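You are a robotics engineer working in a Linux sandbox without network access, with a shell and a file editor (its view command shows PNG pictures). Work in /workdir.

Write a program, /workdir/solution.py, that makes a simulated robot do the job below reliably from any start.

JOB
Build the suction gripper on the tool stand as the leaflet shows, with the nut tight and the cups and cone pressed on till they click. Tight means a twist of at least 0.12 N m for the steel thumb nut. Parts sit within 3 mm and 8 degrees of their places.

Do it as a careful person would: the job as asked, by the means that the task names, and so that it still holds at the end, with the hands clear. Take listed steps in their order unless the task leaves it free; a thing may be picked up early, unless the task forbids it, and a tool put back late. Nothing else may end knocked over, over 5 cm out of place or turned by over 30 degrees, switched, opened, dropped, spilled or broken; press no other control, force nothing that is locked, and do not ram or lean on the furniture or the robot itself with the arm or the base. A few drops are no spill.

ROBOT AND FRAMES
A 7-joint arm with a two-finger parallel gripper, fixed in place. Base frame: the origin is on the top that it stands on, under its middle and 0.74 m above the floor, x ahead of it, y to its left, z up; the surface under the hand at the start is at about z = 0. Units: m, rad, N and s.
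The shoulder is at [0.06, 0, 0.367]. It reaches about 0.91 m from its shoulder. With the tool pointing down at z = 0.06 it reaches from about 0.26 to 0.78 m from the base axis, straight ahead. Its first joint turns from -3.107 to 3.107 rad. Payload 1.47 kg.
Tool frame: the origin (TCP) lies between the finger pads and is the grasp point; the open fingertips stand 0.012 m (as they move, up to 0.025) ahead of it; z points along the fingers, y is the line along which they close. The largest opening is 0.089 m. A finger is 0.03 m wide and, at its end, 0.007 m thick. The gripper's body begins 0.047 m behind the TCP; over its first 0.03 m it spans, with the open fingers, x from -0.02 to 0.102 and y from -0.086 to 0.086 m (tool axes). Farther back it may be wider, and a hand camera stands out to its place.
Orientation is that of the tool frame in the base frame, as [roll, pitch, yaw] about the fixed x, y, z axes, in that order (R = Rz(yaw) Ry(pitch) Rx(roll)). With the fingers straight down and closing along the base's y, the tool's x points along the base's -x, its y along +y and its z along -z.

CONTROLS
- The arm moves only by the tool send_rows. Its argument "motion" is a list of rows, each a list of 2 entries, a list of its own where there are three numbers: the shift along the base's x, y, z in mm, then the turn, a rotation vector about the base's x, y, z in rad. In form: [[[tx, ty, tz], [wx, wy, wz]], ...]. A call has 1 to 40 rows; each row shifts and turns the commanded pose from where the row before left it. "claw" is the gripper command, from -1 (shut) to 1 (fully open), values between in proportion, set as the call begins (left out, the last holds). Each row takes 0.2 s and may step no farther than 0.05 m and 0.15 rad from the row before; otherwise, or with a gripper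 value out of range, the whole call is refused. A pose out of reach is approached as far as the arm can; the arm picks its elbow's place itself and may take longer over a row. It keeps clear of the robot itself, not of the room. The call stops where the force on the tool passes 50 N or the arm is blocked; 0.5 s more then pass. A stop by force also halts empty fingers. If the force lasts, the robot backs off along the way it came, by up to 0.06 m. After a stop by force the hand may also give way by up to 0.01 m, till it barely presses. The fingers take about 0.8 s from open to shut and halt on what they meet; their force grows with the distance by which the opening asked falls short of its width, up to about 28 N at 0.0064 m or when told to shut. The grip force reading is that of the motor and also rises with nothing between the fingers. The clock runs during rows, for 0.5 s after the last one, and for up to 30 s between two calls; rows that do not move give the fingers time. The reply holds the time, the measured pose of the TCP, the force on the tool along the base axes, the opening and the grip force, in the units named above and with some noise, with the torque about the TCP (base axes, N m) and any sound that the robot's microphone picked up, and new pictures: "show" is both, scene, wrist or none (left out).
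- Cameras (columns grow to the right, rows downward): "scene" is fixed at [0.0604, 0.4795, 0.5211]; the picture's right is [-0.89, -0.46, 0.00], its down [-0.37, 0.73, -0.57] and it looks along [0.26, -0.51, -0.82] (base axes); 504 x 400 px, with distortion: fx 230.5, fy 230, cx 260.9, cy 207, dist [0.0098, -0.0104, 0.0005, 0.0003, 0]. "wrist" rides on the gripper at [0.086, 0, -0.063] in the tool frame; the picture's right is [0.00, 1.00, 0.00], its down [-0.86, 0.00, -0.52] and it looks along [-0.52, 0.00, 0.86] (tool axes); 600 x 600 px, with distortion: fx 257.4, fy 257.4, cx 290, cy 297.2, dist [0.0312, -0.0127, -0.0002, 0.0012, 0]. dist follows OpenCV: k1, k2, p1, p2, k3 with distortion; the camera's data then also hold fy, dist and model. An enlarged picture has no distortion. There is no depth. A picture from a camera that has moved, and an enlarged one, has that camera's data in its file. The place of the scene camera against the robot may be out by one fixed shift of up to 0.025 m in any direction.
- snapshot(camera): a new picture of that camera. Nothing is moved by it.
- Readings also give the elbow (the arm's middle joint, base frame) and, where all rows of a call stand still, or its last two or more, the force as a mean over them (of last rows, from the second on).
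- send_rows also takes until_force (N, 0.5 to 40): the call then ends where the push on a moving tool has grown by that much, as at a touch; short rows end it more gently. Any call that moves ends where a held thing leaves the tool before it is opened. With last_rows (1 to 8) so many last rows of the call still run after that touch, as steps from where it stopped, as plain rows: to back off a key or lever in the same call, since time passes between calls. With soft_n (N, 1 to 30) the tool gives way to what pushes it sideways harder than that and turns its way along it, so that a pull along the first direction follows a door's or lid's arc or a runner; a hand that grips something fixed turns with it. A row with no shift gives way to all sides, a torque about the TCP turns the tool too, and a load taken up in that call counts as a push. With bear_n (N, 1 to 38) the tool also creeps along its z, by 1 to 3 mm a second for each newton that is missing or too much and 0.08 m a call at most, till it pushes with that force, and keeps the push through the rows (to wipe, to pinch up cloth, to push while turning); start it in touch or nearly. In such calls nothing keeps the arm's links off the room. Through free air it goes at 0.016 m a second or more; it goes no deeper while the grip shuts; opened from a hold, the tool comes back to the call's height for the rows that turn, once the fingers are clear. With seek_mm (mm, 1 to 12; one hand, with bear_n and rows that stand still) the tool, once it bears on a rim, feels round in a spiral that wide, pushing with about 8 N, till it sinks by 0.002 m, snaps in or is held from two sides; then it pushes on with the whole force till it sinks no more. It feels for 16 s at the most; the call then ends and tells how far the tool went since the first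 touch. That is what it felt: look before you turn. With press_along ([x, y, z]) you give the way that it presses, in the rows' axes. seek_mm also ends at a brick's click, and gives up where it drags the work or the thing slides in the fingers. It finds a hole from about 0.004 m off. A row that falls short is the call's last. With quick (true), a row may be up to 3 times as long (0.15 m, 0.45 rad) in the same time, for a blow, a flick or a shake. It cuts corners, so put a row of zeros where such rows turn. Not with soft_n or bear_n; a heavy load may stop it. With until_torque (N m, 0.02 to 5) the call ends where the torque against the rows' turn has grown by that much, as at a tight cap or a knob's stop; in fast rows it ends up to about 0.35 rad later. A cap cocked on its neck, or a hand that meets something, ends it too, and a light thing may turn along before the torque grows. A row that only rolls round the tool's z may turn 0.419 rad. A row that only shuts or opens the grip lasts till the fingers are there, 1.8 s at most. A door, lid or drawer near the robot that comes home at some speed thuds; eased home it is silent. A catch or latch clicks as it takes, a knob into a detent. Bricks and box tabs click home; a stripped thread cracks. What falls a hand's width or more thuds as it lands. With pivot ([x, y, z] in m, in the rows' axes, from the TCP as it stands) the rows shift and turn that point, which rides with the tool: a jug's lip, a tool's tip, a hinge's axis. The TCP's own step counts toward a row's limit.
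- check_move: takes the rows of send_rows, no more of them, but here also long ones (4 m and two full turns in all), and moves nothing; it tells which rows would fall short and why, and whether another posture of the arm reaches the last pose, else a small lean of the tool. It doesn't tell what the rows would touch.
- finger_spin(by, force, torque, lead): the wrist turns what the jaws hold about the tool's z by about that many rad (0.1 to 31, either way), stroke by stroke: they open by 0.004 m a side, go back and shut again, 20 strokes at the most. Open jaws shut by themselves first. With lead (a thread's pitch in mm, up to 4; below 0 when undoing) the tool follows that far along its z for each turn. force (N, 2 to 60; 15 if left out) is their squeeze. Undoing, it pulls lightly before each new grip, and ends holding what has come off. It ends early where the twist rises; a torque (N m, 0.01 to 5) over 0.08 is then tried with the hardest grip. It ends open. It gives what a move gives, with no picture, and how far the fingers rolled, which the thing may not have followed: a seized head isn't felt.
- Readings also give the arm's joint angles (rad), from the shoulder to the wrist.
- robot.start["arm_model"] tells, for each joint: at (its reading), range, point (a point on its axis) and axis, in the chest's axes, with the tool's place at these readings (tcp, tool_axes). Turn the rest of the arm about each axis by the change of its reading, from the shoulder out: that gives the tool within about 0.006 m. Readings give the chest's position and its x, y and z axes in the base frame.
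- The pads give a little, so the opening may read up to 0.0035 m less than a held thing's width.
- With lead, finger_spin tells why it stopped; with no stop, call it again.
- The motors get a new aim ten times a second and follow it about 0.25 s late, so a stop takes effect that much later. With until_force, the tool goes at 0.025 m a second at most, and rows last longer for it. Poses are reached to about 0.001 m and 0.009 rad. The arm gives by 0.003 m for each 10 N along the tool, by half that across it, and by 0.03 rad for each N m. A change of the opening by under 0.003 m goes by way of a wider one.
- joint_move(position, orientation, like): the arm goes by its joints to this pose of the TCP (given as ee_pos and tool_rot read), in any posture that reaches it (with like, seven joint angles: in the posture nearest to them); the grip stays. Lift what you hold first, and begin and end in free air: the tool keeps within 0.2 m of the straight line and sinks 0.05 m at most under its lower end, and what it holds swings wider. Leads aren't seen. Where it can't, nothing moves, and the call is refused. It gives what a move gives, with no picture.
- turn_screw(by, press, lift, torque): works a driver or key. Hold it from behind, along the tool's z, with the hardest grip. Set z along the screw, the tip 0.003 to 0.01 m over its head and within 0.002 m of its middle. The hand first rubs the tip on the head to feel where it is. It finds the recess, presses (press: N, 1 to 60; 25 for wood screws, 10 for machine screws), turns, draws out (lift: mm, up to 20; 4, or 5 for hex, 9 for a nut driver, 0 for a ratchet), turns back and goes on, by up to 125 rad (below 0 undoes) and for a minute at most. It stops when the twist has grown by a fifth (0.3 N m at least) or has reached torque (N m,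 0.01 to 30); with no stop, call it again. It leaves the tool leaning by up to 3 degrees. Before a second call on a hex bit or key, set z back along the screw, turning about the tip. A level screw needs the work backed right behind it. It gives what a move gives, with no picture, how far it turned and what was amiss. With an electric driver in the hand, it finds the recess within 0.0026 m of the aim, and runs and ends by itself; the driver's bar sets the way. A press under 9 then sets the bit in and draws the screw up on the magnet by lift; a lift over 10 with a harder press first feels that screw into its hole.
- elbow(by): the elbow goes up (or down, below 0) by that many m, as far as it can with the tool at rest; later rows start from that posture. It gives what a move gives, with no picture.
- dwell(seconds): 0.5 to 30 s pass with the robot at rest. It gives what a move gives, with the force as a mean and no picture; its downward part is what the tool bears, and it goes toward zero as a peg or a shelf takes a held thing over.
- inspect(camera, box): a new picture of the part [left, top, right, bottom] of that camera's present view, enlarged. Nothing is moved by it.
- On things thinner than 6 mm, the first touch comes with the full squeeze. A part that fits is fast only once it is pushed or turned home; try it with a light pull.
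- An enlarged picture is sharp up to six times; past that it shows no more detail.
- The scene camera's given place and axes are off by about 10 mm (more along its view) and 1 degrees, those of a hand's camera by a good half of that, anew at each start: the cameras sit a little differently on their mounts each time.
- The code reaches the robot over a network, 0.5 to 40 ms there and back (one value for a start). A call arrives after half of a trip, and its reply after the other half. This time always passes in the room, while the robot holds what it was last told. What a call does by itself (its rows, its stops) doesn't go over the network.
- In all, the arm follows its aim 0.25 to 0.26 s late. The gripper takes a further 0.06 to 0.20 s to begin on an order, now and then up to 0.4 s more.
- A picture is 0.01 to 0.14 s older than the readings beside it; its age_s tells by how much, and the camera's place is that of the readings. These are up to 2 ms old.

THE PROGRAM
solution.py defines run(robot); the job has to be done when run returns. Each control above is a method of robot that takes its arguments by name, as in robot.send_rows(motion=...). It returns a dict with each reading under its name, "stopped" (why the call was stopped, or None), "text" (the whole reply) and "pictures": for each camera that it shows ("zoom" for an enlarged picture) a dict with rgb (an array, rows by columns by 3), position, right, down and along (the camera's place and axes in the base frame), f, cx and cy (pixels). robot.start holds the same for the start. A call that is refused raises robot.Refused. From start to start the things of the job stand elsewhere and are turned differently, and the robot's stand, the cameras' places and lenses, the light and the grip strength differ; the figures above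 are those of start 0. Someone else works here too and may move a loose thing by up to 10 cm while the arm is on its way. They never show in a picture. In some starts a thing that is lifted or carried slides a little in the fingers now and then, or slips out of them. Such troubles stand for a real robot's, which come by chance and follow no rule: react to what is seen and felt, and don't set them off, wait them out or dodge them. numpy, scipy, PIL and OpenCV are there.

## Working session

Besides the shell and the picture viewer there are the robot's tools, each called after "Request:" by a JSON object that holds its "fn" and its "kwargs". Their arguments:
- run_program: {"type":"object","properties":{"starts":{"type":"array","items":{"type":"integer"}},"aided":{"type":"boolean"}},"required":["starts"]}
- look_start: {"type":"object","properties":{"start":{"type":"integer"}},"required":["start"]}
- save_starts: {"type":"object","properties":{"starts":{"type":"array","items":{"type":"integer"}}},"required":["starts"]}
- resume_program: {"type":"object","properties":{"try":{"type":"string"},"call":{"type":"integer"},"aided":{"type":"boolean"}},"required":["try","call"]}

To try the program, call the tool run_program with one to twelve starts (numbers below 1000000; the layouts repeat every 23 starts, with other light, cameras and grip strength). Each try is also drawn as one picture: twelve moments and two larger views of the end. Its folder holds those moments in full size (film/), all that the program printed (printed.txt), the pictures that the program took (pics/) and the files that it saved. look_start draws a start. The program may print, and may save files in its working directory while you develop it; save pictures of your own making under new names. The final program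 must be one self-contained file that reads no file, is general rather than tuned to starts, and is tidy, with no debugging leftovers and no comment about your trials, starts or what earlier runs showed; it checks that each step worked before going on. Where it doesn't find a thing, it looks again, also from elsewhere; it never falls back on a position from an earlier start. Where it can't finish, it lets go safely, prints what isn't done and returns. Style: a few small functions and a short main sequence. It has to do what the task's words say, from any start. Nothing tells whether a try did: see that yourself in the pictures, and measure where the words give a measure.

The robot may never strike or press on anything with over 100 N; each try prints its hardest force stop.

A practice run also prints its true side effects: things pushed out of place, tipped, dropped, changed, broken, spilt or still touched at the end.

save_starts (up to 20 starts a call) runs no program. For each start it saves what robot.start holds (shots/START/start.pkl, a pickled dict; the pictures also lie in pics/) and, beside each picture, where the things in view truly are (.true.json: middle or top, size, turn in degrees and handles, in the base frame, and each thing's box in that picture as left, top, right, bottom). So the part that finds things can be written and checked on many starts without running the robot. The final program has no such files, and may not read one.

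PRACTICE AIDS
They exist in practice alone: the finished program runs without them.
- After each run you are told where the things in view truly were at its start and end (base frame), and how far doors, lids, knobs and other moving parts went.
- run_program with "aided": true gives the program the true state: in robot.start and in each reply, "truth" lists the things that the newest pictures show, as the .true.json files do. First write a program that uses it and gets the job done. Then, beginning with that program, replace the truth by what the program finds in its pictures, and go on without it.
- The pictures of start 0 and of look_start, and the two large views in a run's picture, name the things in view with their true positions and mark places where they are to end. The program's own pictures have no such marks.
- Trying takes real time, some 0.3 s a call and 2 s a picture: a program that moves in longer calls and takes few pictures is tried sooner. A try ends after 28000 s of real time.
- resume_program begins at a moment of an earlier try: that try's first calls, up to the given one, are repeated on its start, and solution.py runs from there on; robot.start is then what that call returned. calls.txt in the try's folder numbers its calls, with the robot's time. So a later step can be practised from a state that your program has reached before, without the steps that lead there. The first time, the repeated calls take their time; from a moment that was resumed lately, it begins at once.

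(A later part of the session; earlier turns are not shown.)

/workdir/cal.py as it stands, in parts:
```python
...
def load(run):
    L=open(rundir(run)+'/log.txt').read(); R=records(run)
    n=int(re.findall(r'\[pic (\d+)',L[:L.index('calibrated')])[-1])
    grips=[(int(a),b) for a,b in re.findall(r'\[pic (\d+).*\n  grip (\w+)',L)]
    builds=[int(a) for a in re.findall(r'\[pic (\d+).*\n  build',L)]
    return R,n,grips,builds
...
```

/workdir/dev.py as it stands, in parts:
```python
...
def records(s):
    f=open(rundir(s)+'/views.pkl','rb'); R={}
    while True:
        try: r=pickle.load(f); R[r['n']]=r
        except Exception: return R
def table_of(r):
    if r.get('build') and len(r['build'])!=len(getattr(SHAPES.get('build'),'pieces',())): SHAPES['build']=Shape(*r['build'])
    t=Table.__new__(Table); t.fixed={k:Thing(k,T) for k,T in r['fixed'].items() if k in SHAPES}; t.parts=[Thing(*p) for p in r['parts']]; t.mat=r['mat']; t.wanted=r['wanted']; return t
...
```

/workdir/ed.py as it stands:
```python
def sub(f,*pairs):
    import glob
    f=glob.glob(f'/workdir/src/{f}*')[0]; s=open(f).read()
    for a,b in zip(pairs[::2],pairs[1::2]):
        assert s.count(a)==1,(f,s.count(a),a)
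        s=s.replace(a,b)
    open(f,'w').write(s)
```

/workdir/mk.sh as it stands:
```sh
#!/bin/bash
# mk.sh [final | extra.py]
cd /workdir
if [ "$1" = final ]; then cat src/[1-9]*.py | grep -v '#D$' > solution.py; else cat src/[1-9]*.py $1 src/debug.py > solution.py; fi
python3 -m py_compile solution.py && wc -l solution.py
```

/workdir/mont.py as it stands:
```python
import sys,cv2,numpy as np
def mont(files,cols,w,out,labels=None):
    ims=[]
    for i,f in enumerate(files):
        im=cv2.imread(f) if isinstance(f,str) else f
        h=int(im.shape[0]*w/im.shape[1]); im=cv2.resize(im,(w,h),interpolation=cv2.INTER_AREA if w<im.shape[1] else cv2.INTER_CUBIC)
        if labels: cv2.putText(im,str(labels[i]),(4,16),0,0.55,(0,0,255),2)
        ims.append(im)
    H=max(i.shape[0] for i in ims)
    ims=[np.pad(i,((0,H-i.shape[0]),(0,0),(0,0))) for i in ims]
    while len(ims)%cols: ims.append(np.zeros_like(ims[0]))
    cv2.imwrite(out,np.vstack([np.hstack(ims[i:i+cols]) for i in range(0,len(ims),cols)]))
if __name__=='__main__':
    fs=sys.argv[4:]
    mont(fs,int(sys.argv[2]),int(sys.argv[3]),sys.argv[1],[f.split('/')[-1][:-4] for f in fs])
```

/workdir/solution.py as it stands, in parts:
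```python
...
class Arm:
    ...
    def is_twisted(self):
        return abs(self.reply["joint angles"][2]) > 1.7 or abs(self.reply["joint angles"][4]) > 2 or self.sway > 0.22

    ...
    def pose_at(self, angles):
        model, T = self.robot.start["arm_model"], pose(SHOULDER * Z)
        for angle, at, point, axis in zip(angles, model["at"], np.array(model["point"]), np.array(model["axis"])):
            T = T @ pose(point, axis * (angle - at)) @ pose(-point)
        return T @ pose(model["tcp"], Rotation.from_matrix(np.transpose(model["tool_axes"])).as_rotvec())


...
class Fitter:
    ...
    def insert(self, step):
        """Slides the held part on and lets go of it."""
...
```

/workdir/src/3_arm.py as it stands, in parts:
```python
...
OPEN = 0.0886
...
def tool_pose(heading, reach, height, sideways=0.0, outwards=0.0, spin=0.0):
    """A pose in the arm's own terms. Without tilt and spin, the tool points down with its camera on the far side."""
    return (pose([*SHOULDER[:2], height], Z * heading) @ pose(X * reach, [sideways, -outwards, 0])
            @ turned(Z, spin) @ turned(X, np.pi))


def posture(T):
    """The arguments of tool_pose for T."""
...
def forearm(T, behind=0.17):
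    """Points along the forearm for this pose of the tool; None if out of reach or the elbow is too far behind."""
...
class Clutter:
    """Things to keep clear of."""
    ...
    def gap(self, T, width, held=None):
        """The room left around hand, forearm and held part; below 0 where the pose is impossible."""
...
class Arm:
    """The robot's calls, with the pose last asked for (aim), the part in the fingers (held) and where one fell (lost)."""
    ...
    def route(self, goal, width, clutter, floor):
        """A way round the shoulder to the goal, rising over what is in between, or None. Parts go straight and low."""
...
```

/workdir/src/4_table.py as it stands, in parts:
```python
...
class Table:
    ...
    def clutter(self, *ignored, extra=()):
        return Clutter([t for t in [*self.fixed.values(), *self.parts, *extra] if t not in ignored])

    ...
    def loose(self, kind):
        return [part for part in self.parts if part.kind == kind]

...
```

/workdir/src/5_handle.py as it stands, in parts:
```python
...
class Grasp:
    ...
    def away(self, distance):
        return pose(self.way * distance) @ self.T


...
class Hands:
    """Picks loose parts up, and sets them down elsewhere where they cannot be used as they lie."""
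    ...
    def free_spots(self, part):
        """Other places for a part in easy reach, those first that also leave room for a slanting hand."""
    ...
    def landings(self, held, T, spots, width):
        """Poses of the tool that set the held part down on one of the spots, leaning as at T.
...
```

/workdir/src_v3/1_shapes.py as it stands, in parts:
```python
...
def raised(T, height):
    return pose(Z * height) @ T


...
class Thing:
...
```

```bash
cd /workdir && cat dev.py t20.py; cat src/debug.py
```

```text
import glob,pickle,time,sys,json
for f in sorted(glob.glob('/workdir/src/[1-9]*.py')): exec(compile(open(f).read(),f,'exec'))
from mont import mont
np.set_printoptions(precision=4,suppress=True,linewidth=180)
def overlay(v,things,label=True,k=1,flip=False):
    im=cv2.resize(np.uint8(v.rgb[...,::-1]*(0.6+0.4*v.clear[...,None])),None,fx=k,fy=k)
    for t in things:
        if not v.shows(t.skin).any(): continue
        p,uv,n,c=v.outline(t.shape,t.T,200)
        for u in uv: cv2.circle(im,tuple(np.int32(((u+.5)*k-.5)*16)),10,(255,0,255),-1,cv2.LINE_AA,4)
        if label: cv2.putText(im,'%s%d %.2f'%(t.kind[:3],round(np.degrees(t.lean)),t.score),tuple(np.int32(v.pixels(t.middle)*k+[8,-12])),0,.45,(0,255,255),1,cv2.LINE_AA)
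    return im
def note(*a): print(*a)
def keep(*a): pass
def truth(*a): pass
def off(t,e,axes):
    return t and '[%.1f %.1f %.1f | %.1f %.1f %.1f] %.2f' % (*((t.middle - e.middle) @ axes / MM), *np.degrees(turn_between(e.T, t.T) @ axes), t.score)
np.set_printoptions(legacy='1.25')
Thing.__repr__ = lambda t: '%s(%.1f %.1f %.1f y%.1f l%.1f s%.2f)' % (t.kind, *(t.middle * 1000), np.degrees(np.arctan2(t.T[1, 0], t.T[0, 0])), np.degrees(t.lean), t.score)
def rundir(s): return sorted(glob.glob(f'/workdir/runs/*_start{s}'))[-1] if isinstance(s,int) else sorted(glob.glob(f'/workdir/runs/{s}*'))[0]
def records(s):
    f=open(rundir(s)+'/views.pkl','rb'); R={}
    while True:
        try: r=pickle.load(f); R[r['n']]=r
        except Exception: return R
def table_of(r):
    if r.get('build') and len(r['build'])!=len(getattr(SHAPES.get('build'),'pieces',())): SHAPES['build']=Shape(*r['build'])
    t=Table.__new__(Table); t.fixed={k:Thing(k,T) for k,T in r['fixed'].items() if k in SHAPES}; t.parts=[Thing(*p) for p in r['parts']]; t.mat=r['mat']; t.wanted=r['wanted']; return t
def view_of(r,mount=None):
    p=dict(r['pic']); p['rgb']=cv2.imdecode(p['rgb'],1); v=View(p,r['gains'],r['T'],r['mount'] if mount is None else mount); v.hand=hand_in_view(r['T'],r['width']); return table_of(r).masked(v,'robot','leaflet','build')
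def crop(v,things,c,r,w=330,label=False):
    u=v.pixels(c); h=r*v.scale(c); k=w/2/h
    im=cv2.warpAffine(np.uint8(v.rgb[...,::-1]*(0.7+0.3*v.clear[...,None])),np.array([[k,0,w/2-u[0]*k],[0,k,w/2-u[1]*k]]),(w,w),flags=cv2.INTER_CUBIC)
    for t in things:
        for q in v.outline(t.shape,t.T,200+10*len(t.shape.pieces))[1]: cv2.circle(im,tuple(np.int32(((q-u)*k+w/2)*16)),10,(255,0,255),-1,cv2.LINE_AA,4)
    return im[::-1,::-1].copy()
from dev import *
R=records('023_start8'); r=R[152]; tb=table_of(r); v=view_of(r); v.hide(v.hand)
L=tb.fixed['leaflet']; print(L, refine([v],L,(20,20,2,0,0,10),reach=.01))
c=Thing('cone',pose([.391,-.378,0])); print(apply(inv(L.T),c.middle))
tb.parts=[c]; h=Hands(None,tb)
for ff in (1,0):
    o=list(itertools.islice(h.options(c,grasps(c,True) if ff else relocations(c)),3)); print([(posture(g.T),g.cost) for g in o])
cv2.imwrite('view/a.png',overlay(v,[L,tb.fixed['leaflet zone']]))
# start 5
R=records('023_start5'); r=R[158]; tb=table_of(r)
cup=min(tb.parts,key=lambda p:norm(p.middle-[.483,-.313,0])); tb.parts.remove(cup)
g=[g for g in grasps(cup,True)][0]
a=Arm.__new__(Arm); a.held=Thing('cup',inv(g.T)@cup.T); a.aim=raised(g.T,.06); a.reply={'joint angles':[-0.9, 0.6, 0.2, 2.0, -0.2, 0.6, 0.2]}
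step=[s for s in STEPS if s.kind=='cup' and s.side==1][0]; seat=tb.fixed['build'].T@step.T; print(seat[:3,3])
cl=tb.clutter()
for spin in (0,.8,-.8,1.6,-1.6):
    T=twin(seat,tool_pose(bearing(seat[:3,3]),0,0,spin=spin)@a.held.T,0)@inv(a.held.T); G=step.at(T,120)
    print(posture(G),cl.gap(G,.025,a.held), a.route(G,.025,cl,.045) is not None, [round(cl.gap(raised(G,h),.025,a.held),4) for h in np.arange(0,.5,.05)])


# ---- development hooks
import pickle, time, traceback
np.set_printoptions(precision=4, suppress=True, linewidth=200, legacy='1.25')
_LOG = open('log.txt', 'w'); _PICS = open('views.pkl', 'wb'); _S = dict(n=0, truth=[], t0=time.time(), all={})
def note(*a): print(*a, file=_LOG, flush=True)
def keep(view, reply, table):
    _S['n'] += 1; _S['truth'] = reply.get('truth', []); p = dict(reply['pictures']['zoom']); p['rgb'] = cv2.imencode('.png', p['rgb'])[1]
    a = table.arm
    pickle.dump(dict(n=_S['n'], pic=p, gains=table.gains, mount=table.lens.mount, build=SHAPES.get('build') and SHAPES['build'].pieces, T=a.T, width=a.width, truth=_S['truth'], mat=table.mat, held=a.held and (a.held.kind, a.held.T),
                     fixed={k: t.T for k, t in table.fixed.items()}, parts=[(t.kind, t.T) for t in table.parts], wanted=dict(table.wanted)), _PICS); _PICS.flush()
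    note('   [pic %d t=%.0f real=%.0f q=%s]' % (_S['n'], a.reply['clock'], time.time() - _S['t0'], np.round(a.reply['joint angles'], 1).tolist()))
def truth(kind, p):
    c = [t for t in _S['truth'] if t['name'].endswith(kind)]
    if not c: return None
    t = min(c, key=lambda t: norm(t['centre'] - p)); return (t['centre'], t['yaw'], t['tilt'])
def off(t, e, axes):
    if t is None:
        c = truth(e.kind, e.middle)
        return c and norm(c[0] - e.middle) < .02 and '[%.1f %.1f %.1f] tilt %d' % (*((c[0] - e.middle) @ axes / MM), c[2])
    return '[%.1f %.1f %.1f | %.1f %.1f %.1f] %.2f' % (*((t.middle - e.middle) @ axes / MM), *np.degrees(turn_between(e.T, t.T) @ axes), t.score)
Thing.__repr__ = lambda t: '%s(%.1f %.1f %.1f y%.1f l%.1f s%.2f)' % (t.kind, *(t.middle * 1000), np.degrees(np.arctan2(t.T[1, 0], t.T[0, 0])), np.degrees(t.lean), t.score)
_run = run
def run(robot):
    try: _run(robot)
    except Exception: note(traceback.format_exc()); raise
    note('END real %.0f' % (time.time() - _S['t0']))
```

```bash
cd /workdir && cat src/1_shapes.py src/2_vision.py
```

```text
"""Builds the suction gripper on the tool stand, in the order of the leaflet.

Things are found by fitting their outlines to pictures of the hand camera. Each part is first brought
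upright and within easy reach, then picked, lined up with its seat in one picture and fitted by feel.
"""
import itertools
from contextlib import suppress
from dataclasses import dataclass, replace
from functools import lru_cache

import cv2
import numpy as np
from numpy.linalg import inv, norm
from scipy.spatial import ConvexHull, cKDTree
from scipy.spatial.transform import Rotation

MM = 0.001
X, Y, Z = np.eye(3)


class Trouble(Exception):
    """A step did not work out."""


# ---------------------------------------------------------------- poses

def pose(place=(0, 0, 0), turn=(0, 0, 0)):
    T = np.eye(4)
    T[:3, :3], T[:3, 3] = cv2.Rodrigues(np.array(turn, float))[0], place
    return T


def turned(axis, angle):
    return pose(turn=axis * angle)


def placed(T, place):
    return pose(place - T[:3, 3]) @ T


def raised(T, height):
    return pose(Z * height) @ T


def apply(T, points):
    return points @ T[:3, :3].T + T[:3, 3]


def turn_between(A, B):
    return Rotation.from_matrix(B[:3, :3] @ A[:3, :3].T).as_rotvec()


def swing(a, b):
    """The shortest turn that takes the unit vector a to b, as a rotation vector."""
    axis = np.cross(a, b)
    return axis / (norm(axis) + 1e-12) * np.arctan2(norm(axis), a @ b)


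def wrap(angle, period=2 * np.pi):
    return (angle + period / 2) % period - period / 2


def grid(centre, radius, step):
    """Points on the table in a disc."""
    line = np.arange(-(radius // step), radius // step + 1) * step
    points = np.stack(np.meshgrid(line, line, [0.0]), -1).reshape(-1, 3)
    return points[norm(points, axis=1) <= radius] + [centre[0], centre[1], 0]


# ---------------------------------------------------------------- shapes (given in mm)

def lathe(*profile, x=0, y=0):
    """Circles (radius, height) about an upright axis."""
    a = np.linspace(0, 2 * np.pi, 32, endpoint=False)
    return np.vstack([np.c_[x + r * np.cos(a), y + r * np.sin(a), z + 0 * a] for r, z in profile]) * MM


def block(*profile, x=0, y=0):
    """Rectangles (half length, half width, height) about an upright axis."""
    signs = (1, 1), (-1, 1), (-1, -1), (1, -1)
    return np.array([(x + i * a, y + j * b, z) for a, b, z in profile for i, j in signs]) * MM


def rounded(a, b, low, high, radius):
    """A block with rounded edges."""
    ways = np.array([w for w in itertools.product((-1, 0, 1), repeat=3) if any(w)])
    core = block((a - radius, b - radius, low + radius), (a - radius, b - radius, high - radius))
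    points = (core[:, None] + ways / norm(ways, axis=1)[:, None] * radius * MM).reshape(-1, 3)
    return points[ConvexHull(points).vertices]


def around(count, colour, points):
    return [(colour, apply(turned(Z, 2 * np.pi * k / count), points)) for k in range(count)]


def rims(*circles):
    return [("rim", lathe(circle)) for circle in circles]


class Shape:
    """Convex solids of given colours and the rims of holes in them.

    folds: the symmetry about z (0: round). rests: the angles about x, in degrees, at which it can lie.
    leans: all the ways that it may be turned when propped on something.
    """

    def __init__(self, *pieces, folds=0, rests=(0,), on_end=False):
        self.pieces, self.folds, self.colour = pieces, folds, pieces[0][0]
        self.rests = [turned(X, np.radians(angle)) for angle in rests] + [turned(Y, np.pi / 2)] * on_end
        self.leans = [turned(X, np.radians(angle)) @ turned(Z, np.radians(roll)) for angle in range(18, max(rests) + 46, 18)
                      for roll in (range(0, 360 // folds, 18) if folds else [0]) if angle < 180]
        self.corners = np.vstack([points for _, points in pieces])
        self.middle = (self.corners.min(0) + self.corners.max(0)) / 2
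        self.radius = norm(self.corners - self.middle, axis=1).max()
        hulls = {k: ConvexHull(points) for k, (colour, points) in enumerate(pieces) if colour != "rim"}
        self.faces = {k: np.unique(hull.equations.round(6), axis=0) for k, hull in hulls.items()}
        self.skin = np.vstack([self.cover(hull, max(2.5 * MM, self.radius / 25)) for hull in hulls.values()])

    @staticmethod
    def cover(hull, spacing):
        """Points all over a solid's surface."""
        points = [hull.points]
        for a, b, c in hull.points[hull.simplices]:
            n = int(max(norm(b - a), norm(c - a), norm(c - b)) / spacing) + 1
            i, j = np.tril_indices(n + 1)
            points.append(a + np.outer(i / n, b - a) + np.outer(j / n, c - b))
        points = np.vstack(points)
        return points[np.unique((points / spacing).round(), axis=0, return_index=True)[1]]

    def holds(self, points, depth):
        """Which points lie deeper than that inside."""
        return np.any([(points @ F[:, :3].T + F[:, 3]).max(1) < -depth for F in self.faces.values()], axis=0)

    def outline(self, T, count):
        """Visible edges of the shape at T in a camera's frame: points, tangents and the colours inside them."""
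        starts, steps, owner = [], [], []
        for k, (colour, points) in enumerate(self.pieces):
            if colour != "rim":
                C = apply(T, points)
                points = points[cv2.convexHull(np.float32(C[:, :2] / C[:, 2:] / MM), returnPoints=False).ravel()]
            starts.append(points)
            steps.append(np.roll(points, -1, 0) - points)
            owner += [k] * len(points)
        starts, steps = np.vstack(starts), np.vstack(steps)
        lengths = norm(steps, axis=1)
        at = (np.arange(count) + 0.5) / count * lengths.sum()
        edge = np.searchsorted(lengths.cumsum(), at)
        tangents, owner = steps[edge] / lengths[edge, None], np.array(owner)[edge]
        points = starts[edge] + steps[edge] - tangents * (lengths.cumsum()[edge] - at)[:, None]
        colours = np.array([colour for colour, _ in self.pieces])[owner]
        eye, seen = inv(T)[:3, 3], np.ones(count, bool)
        slack = np.where(colours == "rim", 1.1 * MM, -0.1 * MM)[:, None]
        for k, F in self.faces.items():
            near, far = points @ F[:, :3].T + F[:, 3] + slack, F[:, :3] @ eye + F[:, 3]
            cut = near / (near - far + 1e-12)
            enters, leaves = np.where(near > far, cut, 0).max(1).clip(0), np.where(near < far, cut, 1).min(1)
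            seen &= (enters >= leaves) | (owner == k)
        return points[seen], tangents[seen], colours[seen]

    def resting(self, T):
        """The pose, turned as T is, in which it lies on the table with its middle over the origin."""
        x, y, _ = apply(T, self.middle)
        return pose([-x, -y, -apply(T, self.corners)[:, 2].min()]) @ T


ARM = np.vstack([lathe((11, 0), (11, 10), x=x) for x in (-79, 79)])
SHAPES = {
    "leaflet": Shape(("light", np.vstack([block((2, 210, 0)), block((2, 210, 263), x=137)])), folds=1),
    "leaflet zone": Shape(("light", np.vstack([block((120, 225, 0), x=105), block((20, 225, 280), x=140)]))),
    "open fingers": Shape(*[("dark", block((14.25, 3.9, -20), (14.25, 3.9, 11.5), y=y)) for y in (-48.8, 48.8)]),
    "wall": Shape(("light", block((5, 1000, 0), (5, 1000, 1000)))),
    "robot": Shape(("dark", block((145, 173, 63), (145, 173, 102), x=2, y=50)), ("grey", lathe((105, 0), (105, 63))),
                   ("light", lathe((65, 102), (65, 420), x=60)), ("dark", lathe((32, 102), (32, 700), x=-100, y=170))),
    "board": Shape(("light", block((107, 48, 0), (107, 48, 10))),
                   *[("light", lathe((4, 10), (3, 18), x=x, y=y)) for x in (-88, -29, 29, 88) for y in (-27, 27)],
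                   folds=2),
    "rest": Shape(("dark", block((86, 25, 0), (86, 25, 6))),
                  *[("dark", block((a, 25, 6), (a, 25, 17), x=x))
                    for a, x in ((8.7, -77.3), (18, -43.5), (18, 0), (18, 43.5), (8.7, 77.3))], folds=2),
    "stand": Shape(("dark", rounded(54.65, 54.65, 0, 10, 1.2)), ("steel", lathe((20, 10), (20, 33), (19, 34))),
                   ("steel", block((8, 8, 34), (8, 8, 43.5), (6.5, 6.5, 45))),
                   *around(4, "steel", lathe((4.4, 10), (4.4, 12.5), (3.9, 13), x=43, y=43)), folds=4),
    "cross": Shape(("light", block((22, 22, 0), (22, 22, 10))), *around(4, "light", ARM)[:2],
                   *around(4, "steel", lathe((8, 10), (8, 22.5), x=51)),
                   *around(4, "steel", lathe((4, 10), (4, 48.5), (2.5, 50), x=79)),
                   *around(4, "rim", lathe((3.15, 22), x=51)), ("rim", block((9.2, 9.2, 9))), folds=4),
    "adapter": Shape(("dark", lathe((25, 0), (25, 20.9), (23.9, 22))),
                     ("steel", block((9, 9, 22), (9, 9, 42.5), (7.5, 7.5, 44))),
                     ("steel", lathe((4, 44), (4, 69.5), (2.5, 71))), folds=4, rests=(0, 90, 113)),
    "manifold": Shape(("red", lathe((28.1, 0), (28.1, 13))), *rims((28, 13)), ("rim", block((9.25, 9.25, 12))),
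                      ("rim", block((9.25, 9.25, 1))), *around(4, "rim", lathe((3.15, 12), x=21)),
                      folds=4, rests=(0, 90, 180)),
    "bridge": Shape(("blue", rounded(21, 6, 10.9, 26.5, 3.3)),
                    *around(2, "steel", lathe((2, 0), (3, 1), (3, 11), x=15)), folds=2, rests=(0, 90, 180), on_end=True),
    "cup": Shape(("green", lathe((8, 24.9), (14, 28.8), (14, 29.2))),
                 ("green", lathe((8, 19.9), (12.5, 21.9), (12.5, 22.9), (8, 24.9))),
                 ("green", lathe((8, 13), (12, 15.9), (12, 16.9), (8, 18.9))),
                 ("brass", lathe((8, 0), (8, 13))), *rims((4.1, 1)), rests=(0, 81, 180)),
    "sleeve": Shape(("brass", lathe((7.2, 0), (8, 0.7), (8, 25.6), (7.2, 26.3))), *rims((4.25, 25.3), (4.25, 1)),
                    rests=(0, 90)),
    "cone": Shape(("brass", lathe((8, 0), (8, 15.1), (2.1, 26.8))), rests=(0, 90, 117)),
    "nut": Shape(*[("grey", lathe((r, z), (r, z + 0.1))) for r, z in ((11.55, 13.9), (11.55, 3.5), (7.5, 0))],
                 ("steel", lathe((11.8, 3.8), (11.8, 13.7))), ("steel", lathe((7.8, 0.3), (7.8, 3.3))),
                 *rims((5.15, 14), (5.15, 0)), rests=(0, 90, 180)),
}


@dataclass(eq=False)
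class Thing:
    kind: str
    T: np.ndarray
    score: float = 0.0
    length: float = 0.0

    @property
    def shape(self):
        return SHAPES[self.kind]

    @property
    def middle(self):
        return apply(self.T, self.shape.middle)

    @property
    def skin(self):
        return apply(self.T, self.shape.skin)

    @property
    def solids(self):
        return [apply(self.T, points) for colour, points in self.shape.pieces if colour != "rim"]

    @property
    def lean(self):
        return np.arccos(np.clip(self.T[2, 2], -1, 1))


# ---------------------------------------------------------------- pictures

def blur(image, sigma):
    return cv2.GaussianBlur(np.float32(image), (0, 0), sigma)


def ramp(value, zero, one):
    return np.clip((value - zero) / (one - zero), 0, 1)


def sample(image, uv):
    """The image at a two-dimensional array of pixel places."""
    return cv2.remap(image, np.float32(uv), None, cv2.INTER_LINEAR, borderMode=cv2.BORDER_REPLICATE)


def largest_patch(share):
    _, labels, stats, _ = cv2.connectedComponentsWithStats(cv2.morphologyEx(np.uint8(share > 0.7), cv2.MORPH_OPEN, None))
    return np.float32(labels == 1 + stats[1:, cv2.CC_STAT_AREA].argmax())


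def white_balance(rgb):
    """Gains that give the table's pale green mat its usual colour."""
    r, g, b = blur(rgb, 2).transpose(2, 0, 1)
    green = 2 * g - r - b
    pale = (g > 90) & (green < 45) & (abs(r - b) < 25)
    mat = pale & (green > np.percentile(green[pale], 97) - 9)
    r, g, b = (np.median(c[mat]) for c in (r, g, b))
    return np.float32([(g - 15) / r, 1, (g - 8) / b])


class View:
    """A picture without distortion, with its camera, its colour classes and the pixels that can be trusted."""

    def __init__(self, picture, gains, tool, mount):
        self.f, self.centre = picture["f"], np.array([picture["cx"], picture["cy"]]) - 0.5
        self.tool, self.mount = tool, mount
        self.rgb = np.float16(blur(picture["rgb"] * gains, 0.8).clip(0, 255))
        self.lab = cv2.cvtColor(np.float32(self.rgb) / 255, cv2.COLOR_RGB2Lab) * np.float32([1, 2, 2])
        self.hand = []
        self.hide([])

    @property
    @lru_cache(maxsize=2)
    def colours(self):
        rgb = blur(self.rgb, 0.8)
        g = rgb[..., 1]
        r, b, lit = rgb[..., 0] - g, rgb[..., 2] - g, ramp(g, -25, 75)
        c = {"green": ramp(r, -26, -36) * ramp(b, 6, -2), "blue": ramp(b / lit, 12, 22) * ramp(r / lit, 0, -10),
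             "brass": ramp(b, -12, -22) * ramp(r, -12, -4), "red": ramp(r, 14, 28) * ramp(b + r / 2, -4, 6)}
        plain = 1 - np.max(list(c.values()), axis=0)
        c["mat"] = plain * ramp(r + b, -9, -15) * ramp(abs(r - b + 7), 20, 14)
        c["grey"] = plain - c["mat"]
        level = np.median(g[c["mat"] >= min(0.9, c["mat"].max())])
        c["dark"], c["light"] = c["grey"] * ramp(g / level, 0.8, 0.65), c["grey"] * ramp(g / level, 0.45, 0.6)
        c["steel"] = plain
        return c

    @property
    def T(self):
        return self.tool @ self.mount

    def pixels(self, points):
        C = apply(inv(self.T), points)
        return C[..., :2] / C[..., 2:].clip(0.01) * self.f + self.centre

    def scale(self, point):
        """Pixels per metre there."""
        return self.f / max(apply(inv(self.T), point)[2], 0.01)

    def hide(self, solids):
        """Trusts all but the border and what these convex solids cover."""
        clear = np.zeros(self.rgb.shape[:2], np.float32)
        clear[3:-3, 3:-3] = 1
        for points in solids:
            points = points[apply(inv(self.T), points)[:, 2] > 0.01]
            if len(points):
                cv2.fillConvexPoly(clear, cv2.convexHull(np.int32(self.pixels(points))), 0)
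        self.clear = clear
        self.evidence.cache_clear()

    def shows(self, points):
        return self.at(self.clear, points) > 0.5

    def at(self, image, points):
        """The image's values at these points; 0 beyond its border."""
        u, v = np.int32((self.pixels(points) + 1).clip(0, np.array(image.shape[::-1]) + 1).round()).T
        return np.pad(image, 1)[v, u]

    @lru_cache(maxsize=6)
    def evidence(self, shrink):
        """At a smaller size: layers for a nearby edge in each of 8 directions, then one for each colour (in %)."""
        def small(image):
            return cv2.resize(image, None, fx=1 / shrink, fy=1 / shrink, interpolation=cv2.INTER_AREA)
        gy, gx = np.gradient(small(self.lab), axis=(0, 1))
        xx, yy, xy = (gx * gx).sum(2), (gy * gy).sum(2), (gx * gy).sum(2)
        strength, angle = (xx + yy) / (xx + yy + 12), np.arctan2(2 * xy, xx - yy) / 2
        edges = (blur(cv2.dilate(strength * np.cos(angle - k * np.pi / 8) ** 8, np.ones((3, 3))), 0.8) for k in range(8))
        clear = small(self.clear) > 0.9
        return np.array([np.uint8(np.where(clear, 100 * layer + 0.5, 30))
                         for layer in itertools.chain(edges, map(small, self.colours.values()))])

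    def outline(self, shape, T, count):
        """A shape's edges here: points, their pixels, outward normals and inner colours."""
        points, tangents, colours = shape.outline(inv(self.T) @ T, count)
        uv = self.pixels(apply(T, points))
        along = self.pixels(apply(T, points + tangents * MM)) - uv
        return apply(T, points), uv, along[:, ::-1] * [1, -1] / (norm(along, axis=1)[:, None] + 1e-9), colours

    def nearest_edges(self, uv, normals, reach):
        """How many pixels along each normal the likeliest edge lies, and how clear it is (0 to 1)."""
        steps = np.arange(-int(2.5 * reach) - 2, int(2.5 * reach) + 3)
        line, side = uv[:, None] + normals[:, None] * steps[:, None], normals[:, None, ::-1] * [1, -1]
        left, middle, right = (sample(self.lab, line + k * side) for k in (-1, 0, 1))
        profile = (left + middle + right) / 3
        slope = norm(profile[:, 2:] - profile[:, :-2], axis=2)
        a, b, c, steps = slope[:, :-2], slope[:, 1:-1], slope[:, 2:], steps[2:-2]
        clarity = ((b >= a) & (b > c)) * b ** 2 / (b ** 2 + 3 * ((right - left)[:, 2:-2] ** 2).sum(2) + 9)
        best = np.arange(len(uv)), (clarity * b / (b + 8) * np.exp(-0.5 * (steps / reach) ** 2)).argmax(1)
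        a, b, c = a[best], b[best], c[best]
        return steps[best[1]] + np.clip(0.5 * (a - c) / (a - 2 * b + c - 1e-9), -0.5, 0.5), clarity[best]


# ---------------------------------------------------------------- finding things

FREE = 20, 20, 5, 20, 20, 20


def misfit(view, thing, reach):
    """For each edge point: the point, the way across the line of sight to the edge seen, how far, a weight."""
    points, uv, normals, _ = view.outline(thing.shape, thing.T, 200 + 25 * len(thing.shape.pieces))
    scale = view.scale(thing.middle)
    reach = max(1.2, reach * scale)
    offset, clarity = view.nearest_edges(uv, normals, reach)
    C = apply(inv(view.T), points)
    ways = np.c_[normals, -(normals * C[:, :2]).sum(1) / C[:, 2]] @ view.T[:3, :3].T
    weight = clarity * view.shows(points) / (1 + (offset / (0.7 * reach)) ** 2)
    return points, ways, offset * C[:, 2] / view.f, weight


def refine(views, thing, slack, axes=np.eye(3), reach=2 * MM):
    """Moves a thing's outline onto the edges seen.

    slack tells how far it may be off along (mm) and about (degrees) the given axes.
    """
    thing, moved = Thing(thing.kind, thing.T), np.zeros(6)
    slack = np.array(slack) * np.repeat([MM, np.pi / 180], 3)
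    for reach in np.geomspace(reach, 0.3 * MM, 7):
        H, g = np.eye(6), -moved
        for view in views:
            points, ways, error, weight = misfit(view, thing, reach)
            J = np.c_[ways @ axes, np.cross(points - thing.middle, ways) @ axes] * slack
            weight = weight / (0.8 * MM) ** 2
            H, g = H + J.T @ (J * weight[:, None]), g + J.T @ (weight * error)
        step = np.linalg.solve(H, g)
        moved += step
        shift, turn = (step * slack).reshape(2, 3) @ axes.T
        thing.T = pose(thing.middle + shift, turn) @ pose(-thing.middle) @ thing.T
    thing.score, thing.length = agreement(views, thing)
    return thing


def calibrate(views, stand, finger_view):
    """Finds how the camera truly sits on the tool, from views of the stand and one of the open fingers."""
    fingers = Thing("open fingers", finger_view.tool)
    for reach in np.geomspace(8 * MM, 0.3 * MM, 30):
        H, g = np.diag([0.3] * 3 + [0.003] * 3 + [0.3] * 3 + [0.003]), np.zeros(10)
        for view, thing in [(view, stand) for view in views] + [(finger_view, fingers)] * bool(reach < 2.5 * MM):
            points, ways, error, weight = misfit(view, thing, reach)
            own, free = ways @ view.T[:3, :3], (1, 1, 0, 1) if thing is stand else (0, 0, 1, 0)
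            J = np.c_[-own, np.cross(own, apply(inv(view.T), points)),
                      np.c_[ways, np.cross(points - thing.middle, ways)[:, 2]] * free]
            H, g = H + J.T @ (J * weight[:, None]), g + J.T @ (weight * error)
        step = np.linalg.solve(H, g)
        stand.T, fingers.T = pose([*step[6:8], 0]) @ stand.T @ turned(Z, step[9]), raised(fingers.T, step[8])
        for view in [*views, finger_view]:
            view.mount = view.mount @ pose(step[:3], step[3:6])
    return finger_view.mount


def agreement(views, thing):
    """How well edges and colours bear the thing out, from 0 to 1, and about how long the edges in view are."""
    edges, colour, seen, length = [], [], [], 0.0
    for view in views:
        points, uv, normals, colours = view.outline(thing.shape, thing.T, 300)
        scale, shown = view.scale(thing.middle), view.shows(points)
        reach = 0.8 + scale * max(0.3 * MM, thing.shape.radius / 150)
        offset, clarity = view.nearest_edges(uv, normals, reach)
        edges += list((clarity * np.exp(-0.5 * (offset / reach) ** 2))[shown])
        seen.append(shown.mean())
        length += shown.sum() * np.median(norm(np.diff(points, axis=0), axis=1))
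        for name in set(colours) - {"rim", "steel"}:
            inside = sample(view.colours[name], (uv - normals * (2 * reach + MM * scale))[None])[0]
            colour += list(inside[shown & (colours == name)])
    return np.mean(edges or [0]) * np.mean(colour or [0.8]) ** 0.5 * ramp(max(seen), 0.1, 0.6), length


def match(views, shape, T, places, tolerance):
    """A rough score of the shape at T, shifted to each of the places."""
    edges, colour = [], []
    for view in views:
        points, _, normals, colours = view.outline(shape, T, 70 + 8 * len(shape.pieces))
        shrink = int(np.clip(round(view.scale(points[0]) * tolerance / 1.6), 1, 10))
        layers, names = view.evidence(shrink), list(view.colours)
        uv = np.float32((view.pixels(points + places[:, None]) + 0.5) / shrink)
        painted = ~np.isin(colours, ("rim", "steel"))
        directions = np.int32((np.arctan2(normals[:, 1], normals[:, 0]) * 8 / np.pi).round()) % 8
        paints = np.int32([8 + names.index(name) for name in colours[painted]])
        for found, layer, where in ((edges, directions, uv), (colour, paints, (uv - 2.5 * normals)[:, painted])):
            where = np.int32(where).clip(0, np.array(layers.shape[:0:-1]) - 1)
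            found.append(layers[layer, where[..., 1], where[..., 0]] / np.float32(100))
    colour = np.hstack(colour)
    return np.hstack(edges).mean(1) * (colour.mean(1) if colour.size else 0.8) ** 0.5


def guesses(views, kind, rests, places, tolerance):
    """The best rough poses of a kind of thing among places that lie close together, for each way it can rest."""
    shape, centre = SHAPES[kind], places.mean(0)
    for rest in rests:
        folds = shape.folds if abs(rest[2, 2]) > 0.99 else 1
        yaws = np.arange(0, 2 * np.pi / folds, 2.5 * tolerance / shape.radius) if folds else [0.0]
        poses = [shape.resting(turned(Z, yaw) @ rest) for yaw in yaws]
        scores = np.array([match(views, shape, pose(centre) @ T, places - centre, tolerance) for T in poses])
        for _ in range(4):
            i, j = np.unravel_index(scores.argmax(), scores.shape)
            if scores[i, j] > 0.33:
                yield Thing(kind, pose(places[j]) @ poses[i], scores[i, j])
            scores[:, norm((places - places[j])[:, :2], axis=1) < shape.radius] = 0


def find(views, kind, centre, radius, ground, propped=False):
    """Likely things of a kind within a disc; ground() keeps the places worth trying and gives them their height."""
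    shape = SHAPES[kind]
    rests, tolerance = (shape.leans, shape.radius / 9) if propped else (shape.rests, max(1.6 * MM, shape.radius / 22))
    places = ground(grid(centre, radius, 1.4 * tolerance))
    for view in views:
        size = int(shape.radius * view.scale(centre)) // 2 * 2 + 1
        share = cv2.blur(np.float32(view.colours[shape.colour] * view.clear), (size, size))
        places = places[view.at(share, places + min(shape.middle[2], 0.015) * Z) > 0.25]
    group = np.unique(((places - centre)[:, :2] / (0.3 * views[0].T[2, 3])).round() @ [1, 1000], return_inverse=True)[1]
    rough = [guess for k in set(group) for guess in guesses(views, kind, rests, places[group == k], tolerance)]
    rough = [a for a in rough
             if not any(norm(a.middle - b.middle) < shape.radius and a.score < 0.75 * b.score for b in rough)]
    slack = FREE if propped else (20, 20, 3, 2, 2, 20) if len(views) > 1 else (20, 20, 0.5, 0, 0, 20)
    return best_first(refine(views, guess, slack, reach=1.2 * tolerance) for guess in best_first(rough)[:14])


def find_in_fingers(view, expected):
    """Where a held part is, allowing that it may have sunk or swivelled between the pads."""
    axes, roll, rough = view.tool[:3, :3], 3 if expected.kind == "cup" else 0.3, []
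    pivot, shifts = apply(view.tool, 0.018 * Z), np.outer(range(-12, 4), MM * Z)
    for pitch in np.linspace(-0.4, 0.4, 17):
        T = pose(pivot, axes[:, 1] * pitch) @ pose(-pivot) @ expected.T
        scores = match([view], expected.shape, T, shifts, 0.9 * MM)
        rough.append(Thing(expected.kind, pose(shifts[scores.argmax()]) @ T, scores.max()))
    firm = refine([view], expected, (2, 1, 0.2, roll, 0.3, 2), axes)
    slid = max((refine([view], guess, (0.2, 1, 8, roll, 4, 2), axes) for guess in [expected, *best_first(rough)[:7]]),
               key=lambda thing: thing.score * thing.length ** 0.25)
    seen = firm if firm.score > 0.8 * slid.score and (firm.middle - expected.middle) @ axes[:, 0] < MM else slid
    note("    held", expected, "firm", off(firm, expected, axes), "slid", off(slid, expected, axes), "SLID" * (seen is slid), "true", off(None, expected, axes))  #D
    return seen


def settled(views, thing):
    """Sets a part on the ground if it nearly rests on it or is sunk in it. A lying sleeve's top is its nearer end."""
    shape, T = thing.shape, thing.T
    if thing.kind == "sleeve" and thing.lean > 1.2 and T[:3, 2] @ thing.middle > 0:
        T = T @ pose(2 * shape.middle, X * np.pi)
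    ups = [(T @ turned(Z, yaw))[:3, :3] @ rest[2, :3] for rest in shape.rests
           for yaw in np.radians(range(0, 360, 180 if shape.folds == 2 else 1))]
    turn, bottom = min((swing(up, Z) for up in ups), key=norm), apply(T, shape.corners)[:, 2].min()
    level = 0.01 * (bottom > 0.005)
    if bottom > -0.0025 and (norm(turn) > 0.07 or abs(bottom - level) > 0.0025):
        return replace(thing, T=T)
    T = pose([*thing.middle[:2], level]) @ shape.resting(pose(turn=turn) @ T)
    return refine(views, Thing(thing.kind, T), (5, 5, 0, 0, 0, 5), reach=MM)


def best_first(things):
    return sorted(things, key=lambda thing: -thing.score)


def overlap(a, b):
    """Whether two finds claim the same room."""
    distance = norm(a.middle - b.middle)
    if distance > a.shape.radius + b.shape.radius:
        return False
    return distance < 0.013 or any(p.shape.holds(apply(inv(p.T), q.skin), -MM).mean() > 0.2 for p, q in ((a, b), (b, a)))


def merit(thing):
    """Among rival finds, one that explains more edges or stands upright is the likelier."""
    return thing.score * thing.length ** 0.25 * (1.1 if thing.lean < 0.3 else 1)


def distinct(things):
    kept = []
    for thing in sorted(things, key=merit, reverse=True):
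        if not any(overlap(thing, other) for other in kept):
            kept.append(thing)
    return kept
```

```bash
cd /workdir && cat > t21.py <<'E'
from dev import *
R=records('027_start83'); r=R[88]; tb=table_of(r); T=r['T']
cl=tb.clutter()
print(posture(T), forearm(T) is not None, [round(cl.gap(raised(T,h),OPEN),4) for h in np.arange(-.01,.3,.015)])
for k,t in tb.fixed.items(): print(t, Clutter([t]).gap(T,OPEN))
E
python3 t21.py
```

```text
[-1.711   0.6174  0.2511 -0.0629 -0.2474 -1.2465] True [0.008, 0.0227, 0.03, 0.03, 0.03, -1.0, -1.0, -1.0, -1.0, -1.0, -1.0, -1.0, -1.0, -1.0, -1.0, -1.0, -1.0, -1.0, -1.0, -1.0, -1.0]
robot(2.0 50.0 350.0 y0.0 l0.0 s0.00) 0.03
leaflet(-43.9 -619.4 133.4 y175.5 l0.0 s0.00) 0.03
leaflet zone(-80.3 -616.5 141.9 y175.5 l0.0 s0.00) 0.01774571800997444
wall(-250.0 0.0 500.0 y180.0 l0.0 s0.00) 0.03
stand(245.0 -412.7 22.5 y0.0 l0.0 s0.00) 0.03
build(244.8 -412.6 70.0 y-1.1 l0.0 s0.00) 0.03
board(213.6 -158.5 6.5 y90.0 l0.0 s0.00) 0.03
rest(365.2 -172.7 8.0 y90.1 l0.0 s0.00) 0.03
```

```bash
cd /workdir && cat x2.py && cat > t21.py <<'E'
from dev import *
R=records('027_start83'); r=R[76]; tb=table_of(r); T=r['T']
nut=tb.loose('nut')[0]
h=Hands(None,tb); spots=list(itertools.islice(h.free_spots(nut),10))
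tb.parts.remove(nut)
G=tool_pose(-1.0608,0.7739,0.031,0.028,0.383,0.0729)
a=Arm.__new__(Arm); a.held=Thing('nut',inv(G)@nut.T); a.aim=raised(G,.06); a.reply={'joint angles':[-1.2, 1.2, 0.3, 1.0, -0.4, 0.6, 0.1]}
cl=tb.clutter()
print([round(cl.gap(raised(G,h),.024,a.held),4) for h in np.arange(0.05,.08,.002)])
for s in spots:
    L=list(h.landings(a.held,nut.T,[s],.024))
    print(s,len(L),[a.route(l.away(.05),.024,cl,.045) is not None for l in L])
E
python3 t21.py
```

```text
# ---- practice only: drop carried parts at random
_hover, _travel, _D = Fitter.hover, Arm.travel, dict(on=False, seen=set(), rng=None)
def hover(self, step):
    if _D['rng'] is None: _D['rng'] = np.random.default_rng(int(abs(self.table.lens.mount[0, 3]) * 1e7))
    _D['on'] = step not in _D['seen'] and _D['rng'].random() < (0.25 if step.kind not in ("adapter", "cross", "manifold") else 0.4); _D['seen'].add(step)
    try: _hover(self, step)
    finally: _D['on'] = False
def travel(self, path, **o):
    if _D['on']:
        _D['on'] = False
        _travel(self, path[:_D['rng'].integers(1, len(path))], **o)
        note('DROP', self.held.kind, self.T[:3, 3]); self.set_fingers(self.width + 0.006); self.set_fingers(0); self.set_fingers(0)
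    _travel(self, path, **o)
Fitter.hover, Arm.travel = hover, travel
[0.03, 0.03, 0.03, 0.03, 0.03, 0.03, 0.03, 0.03, 0.03, 0.03, 0.03, 0.03, 0.03, 0.03, 0.03]
[ 0.12  -0.645  0.   ] 13 [True, True, True, True, True, True, True, True, True, True, True, True, True]
[ 0.12  -0.525  0.   ] 13 [True, True, True, True, True, True, True, True, True, True, True, True, True]
[ 0.195 -0.645  0.   ] 11 [True, True, True, True, True, True, True, True, True, True, True]
[ 0.345 -0.555  0.   ] 11 [True, True, True, True, True, True, True, True, True, True, True]
[ 0.39  -0.495  0.   ] 9 [True, True, True, True, True, True, True, True, True]
[ 0.09 -0.45  0.  ] 0 []
[ 0.27 -0.63  0.  ] 11 [True, True, True, True, True, True, True, True, True, True, True]
[ 0.18 -0.57  0.  ] 9 [True, True, True, True, True, True, True, True, True]
[ 0.39 -0.36  0.  ] 7 [True, True, True, True, True, True, True]
[ 0.09 -0.36  0.  ] 6 [True, True, True, True, True, True]
```

```bash
cd /workdir && cat ed.py && python3 - <<'E'
from ed import sub
sub('3','''    def is_twisted(self):
        return abs(self.reply["joint angles"][2]) > 1.7 or abs(self.reply["joint angles"][4]) > 2 or self.sway > 0.22
''','''    def is_strained(self):
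        """Whether the arm is twisted or stretched too far to plan a way from there."""
        angles = np.abs(self.reply["joint angles"])
        return angles[2] > 1.7 or angles[4] > 2 or self.sway > 0.22 or forearm(self.aim) is None
''')
sub('4','arm.is_twisted','arm.is_strained')
sub('6','except Trouble as trouble:','except (Trouble, ValueError) as trouble:')
E
./mk.sh final; grep -nE '\b(note|keep|off|truth)\(' solution.py; awk 'length>130' solution.py | wc -l
python3 - <<'E'
import ast,collections
src=open('/workdir/solution.py').read(); t=ast.parse(src)
defs=[n.name for n in ast.walk(t) if isinstance(n,(ast.FunctionDef,ast.ClassDef))]
used=collections.Counter([n.id for n in ast.walk(t) if isinstance(n,ast.Name) and isinstance(n.ctx,ast.Load)]+[n.attr for n in ast.walk(t) if isinstance(n,ast.Attribute) and isinstance(n.ctx,ast.Load)])
print('unused defs',[d for d in defs if not used[d]])
st=set(n.id for n in ast.walk(t) if isinstance(n,ast.Name) and isinstance(n.ctx,ast.Store))|set(n.attr for n in ast.walk(t) if isinstance(n,ast.Attribute) and isinstance(n.ctx,ast.Store))
print('unused names',[s for s in st if not used[s]])
for f in ast.walk(t):
    if isinstance(f,ast.FunctionDef):
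        loads=set(n.id for n in ast.walk(f) if isinstance(n,ast.Name) and isinstance(n.ctx,ast.Load))
        stores=set(n.id for n in ast.walk(f) if isinstance(n,ast.Name) and isinstance(n.ctx,ast.Store))|set(a.arg for a in f.args.args)
        u=stores-loads-{'_','self'}
        if u: print(f.name,u)
E
python3 - <<'E'
import sys; sys.path.insert(0,'/workdir')
from dev import *
import pickle,glob
for p in sorted(glob.glob('/workdir/shots/*/start.pkl')):
    s=pickle.load(open(p,'rb'))
    class Rb: start=s
    a=Arm(Rb); T=a.pose_at([0.3,0,0,1.1,0,1.8,0]); print(p.split('/')[-2],forearm(T) is not None, forearm(tool_pose(0,0.36,0.6,outwards=0.25)) is not None, end='; ')
E
```

```text
def sub(f,*pairs):
    import glob
    f=glob.glob(f'/workdir/src/{f}*')[0]; s=open(f).read()
    for a,b in zip(pairs[::2],pairs[1::2]):
        assert s.count(a)==1,(f,s.count(a),a)
        s=s.replace(a,b)
    open(f,'w').write(s)
1586 solution.py
0
unused defs ['run', '__init__', '__init__', '__init__', '__init__', '__init__', '__init__', '__init__']
unused names ['_']
0 True True; 1 True True; 10 True True; 11 True True; 12 True True; 13 True True; 14 True True; 15 True True; 16 True True; 17 True True; 18 True True; 19 True True; 2 True True; 20 True True; 21 True True; 22 True True; 23 True True; 24 True True; 25 True True; 26 True True; 27 True True; 28 True True; 29 True True; 3 True True; 30 True True; 31 True True; 32 True True; 33 True True; 34 True True; 35 True True; 36 True True; 37 True True; 38 True True; 39 True True; 4 True True; 5 True True; 6 True True; 7 True True; 8 True True; 9 True True; 
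```

```bash
cd /workdir && grep -nE "SETBACK|DROP|^STEP" runs/027_start85/log.txt | cut -c1-120 | head -80
```

```text
63:SETBACK the fingers missed the cup
80:STEP Step(kind='adapter', entry=45, release=34, height=34, push=6, radius=0, side=0)
111:STEP Step(kind='cross', entry=78, release=56, height=56, push=6, radius=0, side=0)
120:SETBACK the part slipped out of the fingers
123:STEP Step(kind='cross', entry=78, release=56, height=56, push=6, radius=0, side=0)
131:SETBACK the part slipped out of the fingers
134:STEP Step(kind='cross', entry=78, release=56, height=56, push=6, radius=0, side=0)
141:DROP cross [ 0.4352 -0.1386  0.1613]
143:SETBACK the part slipped out of the fingers
146:STEP Step(kind='cross', entry=78, release=56, height=56, push=6, radius=0, side=0)
183:STEP Step(kind='manifold', entry=78, release=66, height=66, push=6, radius=0, side=0)
190:DROP manifold [ 0.3583 -0.0107  0.1582]
191:SETBACK the part slipped out of the fingers
196:STEP Step(kind='manifold', entry=78, release=66, height=66, push=6, radius=0, side=0)
226:STEP Step(kind='nut', entry=105, release=87, height=79, push=4, radius=0, side=0)
263:STEP Step(kind='bridge', entry=79, release=68, height=68, push=4, radius=36, side=0)
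293:STEP Step(kind='bridge', entry=79, release=68, height=68, push=4, radius=36, side=2)
300:DROP bridge [0.2891 0.1265 0.1004]
301:SETBACK the part slipped out of the fingers
304:STEP Step(kind='bridge', entry=79, release=68, height=68, push=4, radius=36, side=2)
336:STEP Step(kind='bridge', entry=79, release=68, height=68, push=4, radius=36, side=1)
363:STEP Step(kind='bridge', entry=79, release=68, height=68, push=4, radius=36, side=3)
370:DROP bridge [ 0.3853 -0.0374  0.175 ]
371:SETBACK the part slipped out of the fingers
376:STEP Step(kind='bridge', entry=79, release=68, height=68, push=4, radius=36, side=3)
443:STEP Step(kind='sleeve', entry=106, release=74, height=66, push=1.2, radius=79, side=0)
480:STEP Step(kind='sleeve', entry=106, release=74, height=66, push=1.2, radius=79, side=2)
487:DROP sleeve [0.2729 0.2285 0.0983]
488:SETBACK the part slipped out of the fingers
491:STEP Step(kind='sleeve', entry=106, release=74, height=66, push=1.2, radius=79, side=2)
533:STEP Step(kind='sleeve', entry=106, release=74, height=66, push=1.2, radius=79, side=1)
541:SETBACK the part slipped out of the fingers
544:STEP Step(kind='sleeve', entry=106, release=74, height=66, push=1.2, radius=79, side=1)
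583:STEP Step(kind='sleeve', entry=106, release=74, height=66, push=1.2, radius=79, side=3)
622:STEP Step(kind='cup', entry=106, release=99, height=94, push=1.2, radius=79, side=0)
663:STEP Step(kind='cup', entry=106, release=99, height=94, push=1.2, radius=79, side=2)
672:SETBACK the part slipped out of the fingers
675:STEP Step(kind='cup', entry=106, release=99, height=94, push=1.2, radius=79, side=2)
682:DROP cup [ 0.3354 -0.0714  0.1729]
684:SETBACK the part slipped out of the fingers
687:STEP Step(kind='cup', entry=106, release=99, height=94, push=1.2, radius=79, side=2)
699:SETBACK the part slipped out of the fingers
702:STEP Step(kind='cup', entry=106, release=99, height=94, push=1.2, radius=79, side=2)
746:STEP Step(kind='cup', entry=106, release=99, height=94, push=1.2, radius=79, side=1)
754:SETBACK the part slipped out of the fingers
757:STEP Step(kind='cup', entry=106, release=99, height=94, push=1.2, radius=79, side=1)
809:STEP Step(kind='cup', entry=106, release=99, height=94, push=1.2, radius=79, side=3)
867:STEP Step(kind='cone', entry=105, release=94.5, height=94.5, push=7, radius=0, side=0)
874:DROP cone [ 0.5943 -0.0331  0.09  ]
875:SETBACK the part slipped out of the fingers
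878:STEP Step(kind='cone', entry=105, release=94.5, height=94.5, push=7, radius=0, side=0)
```

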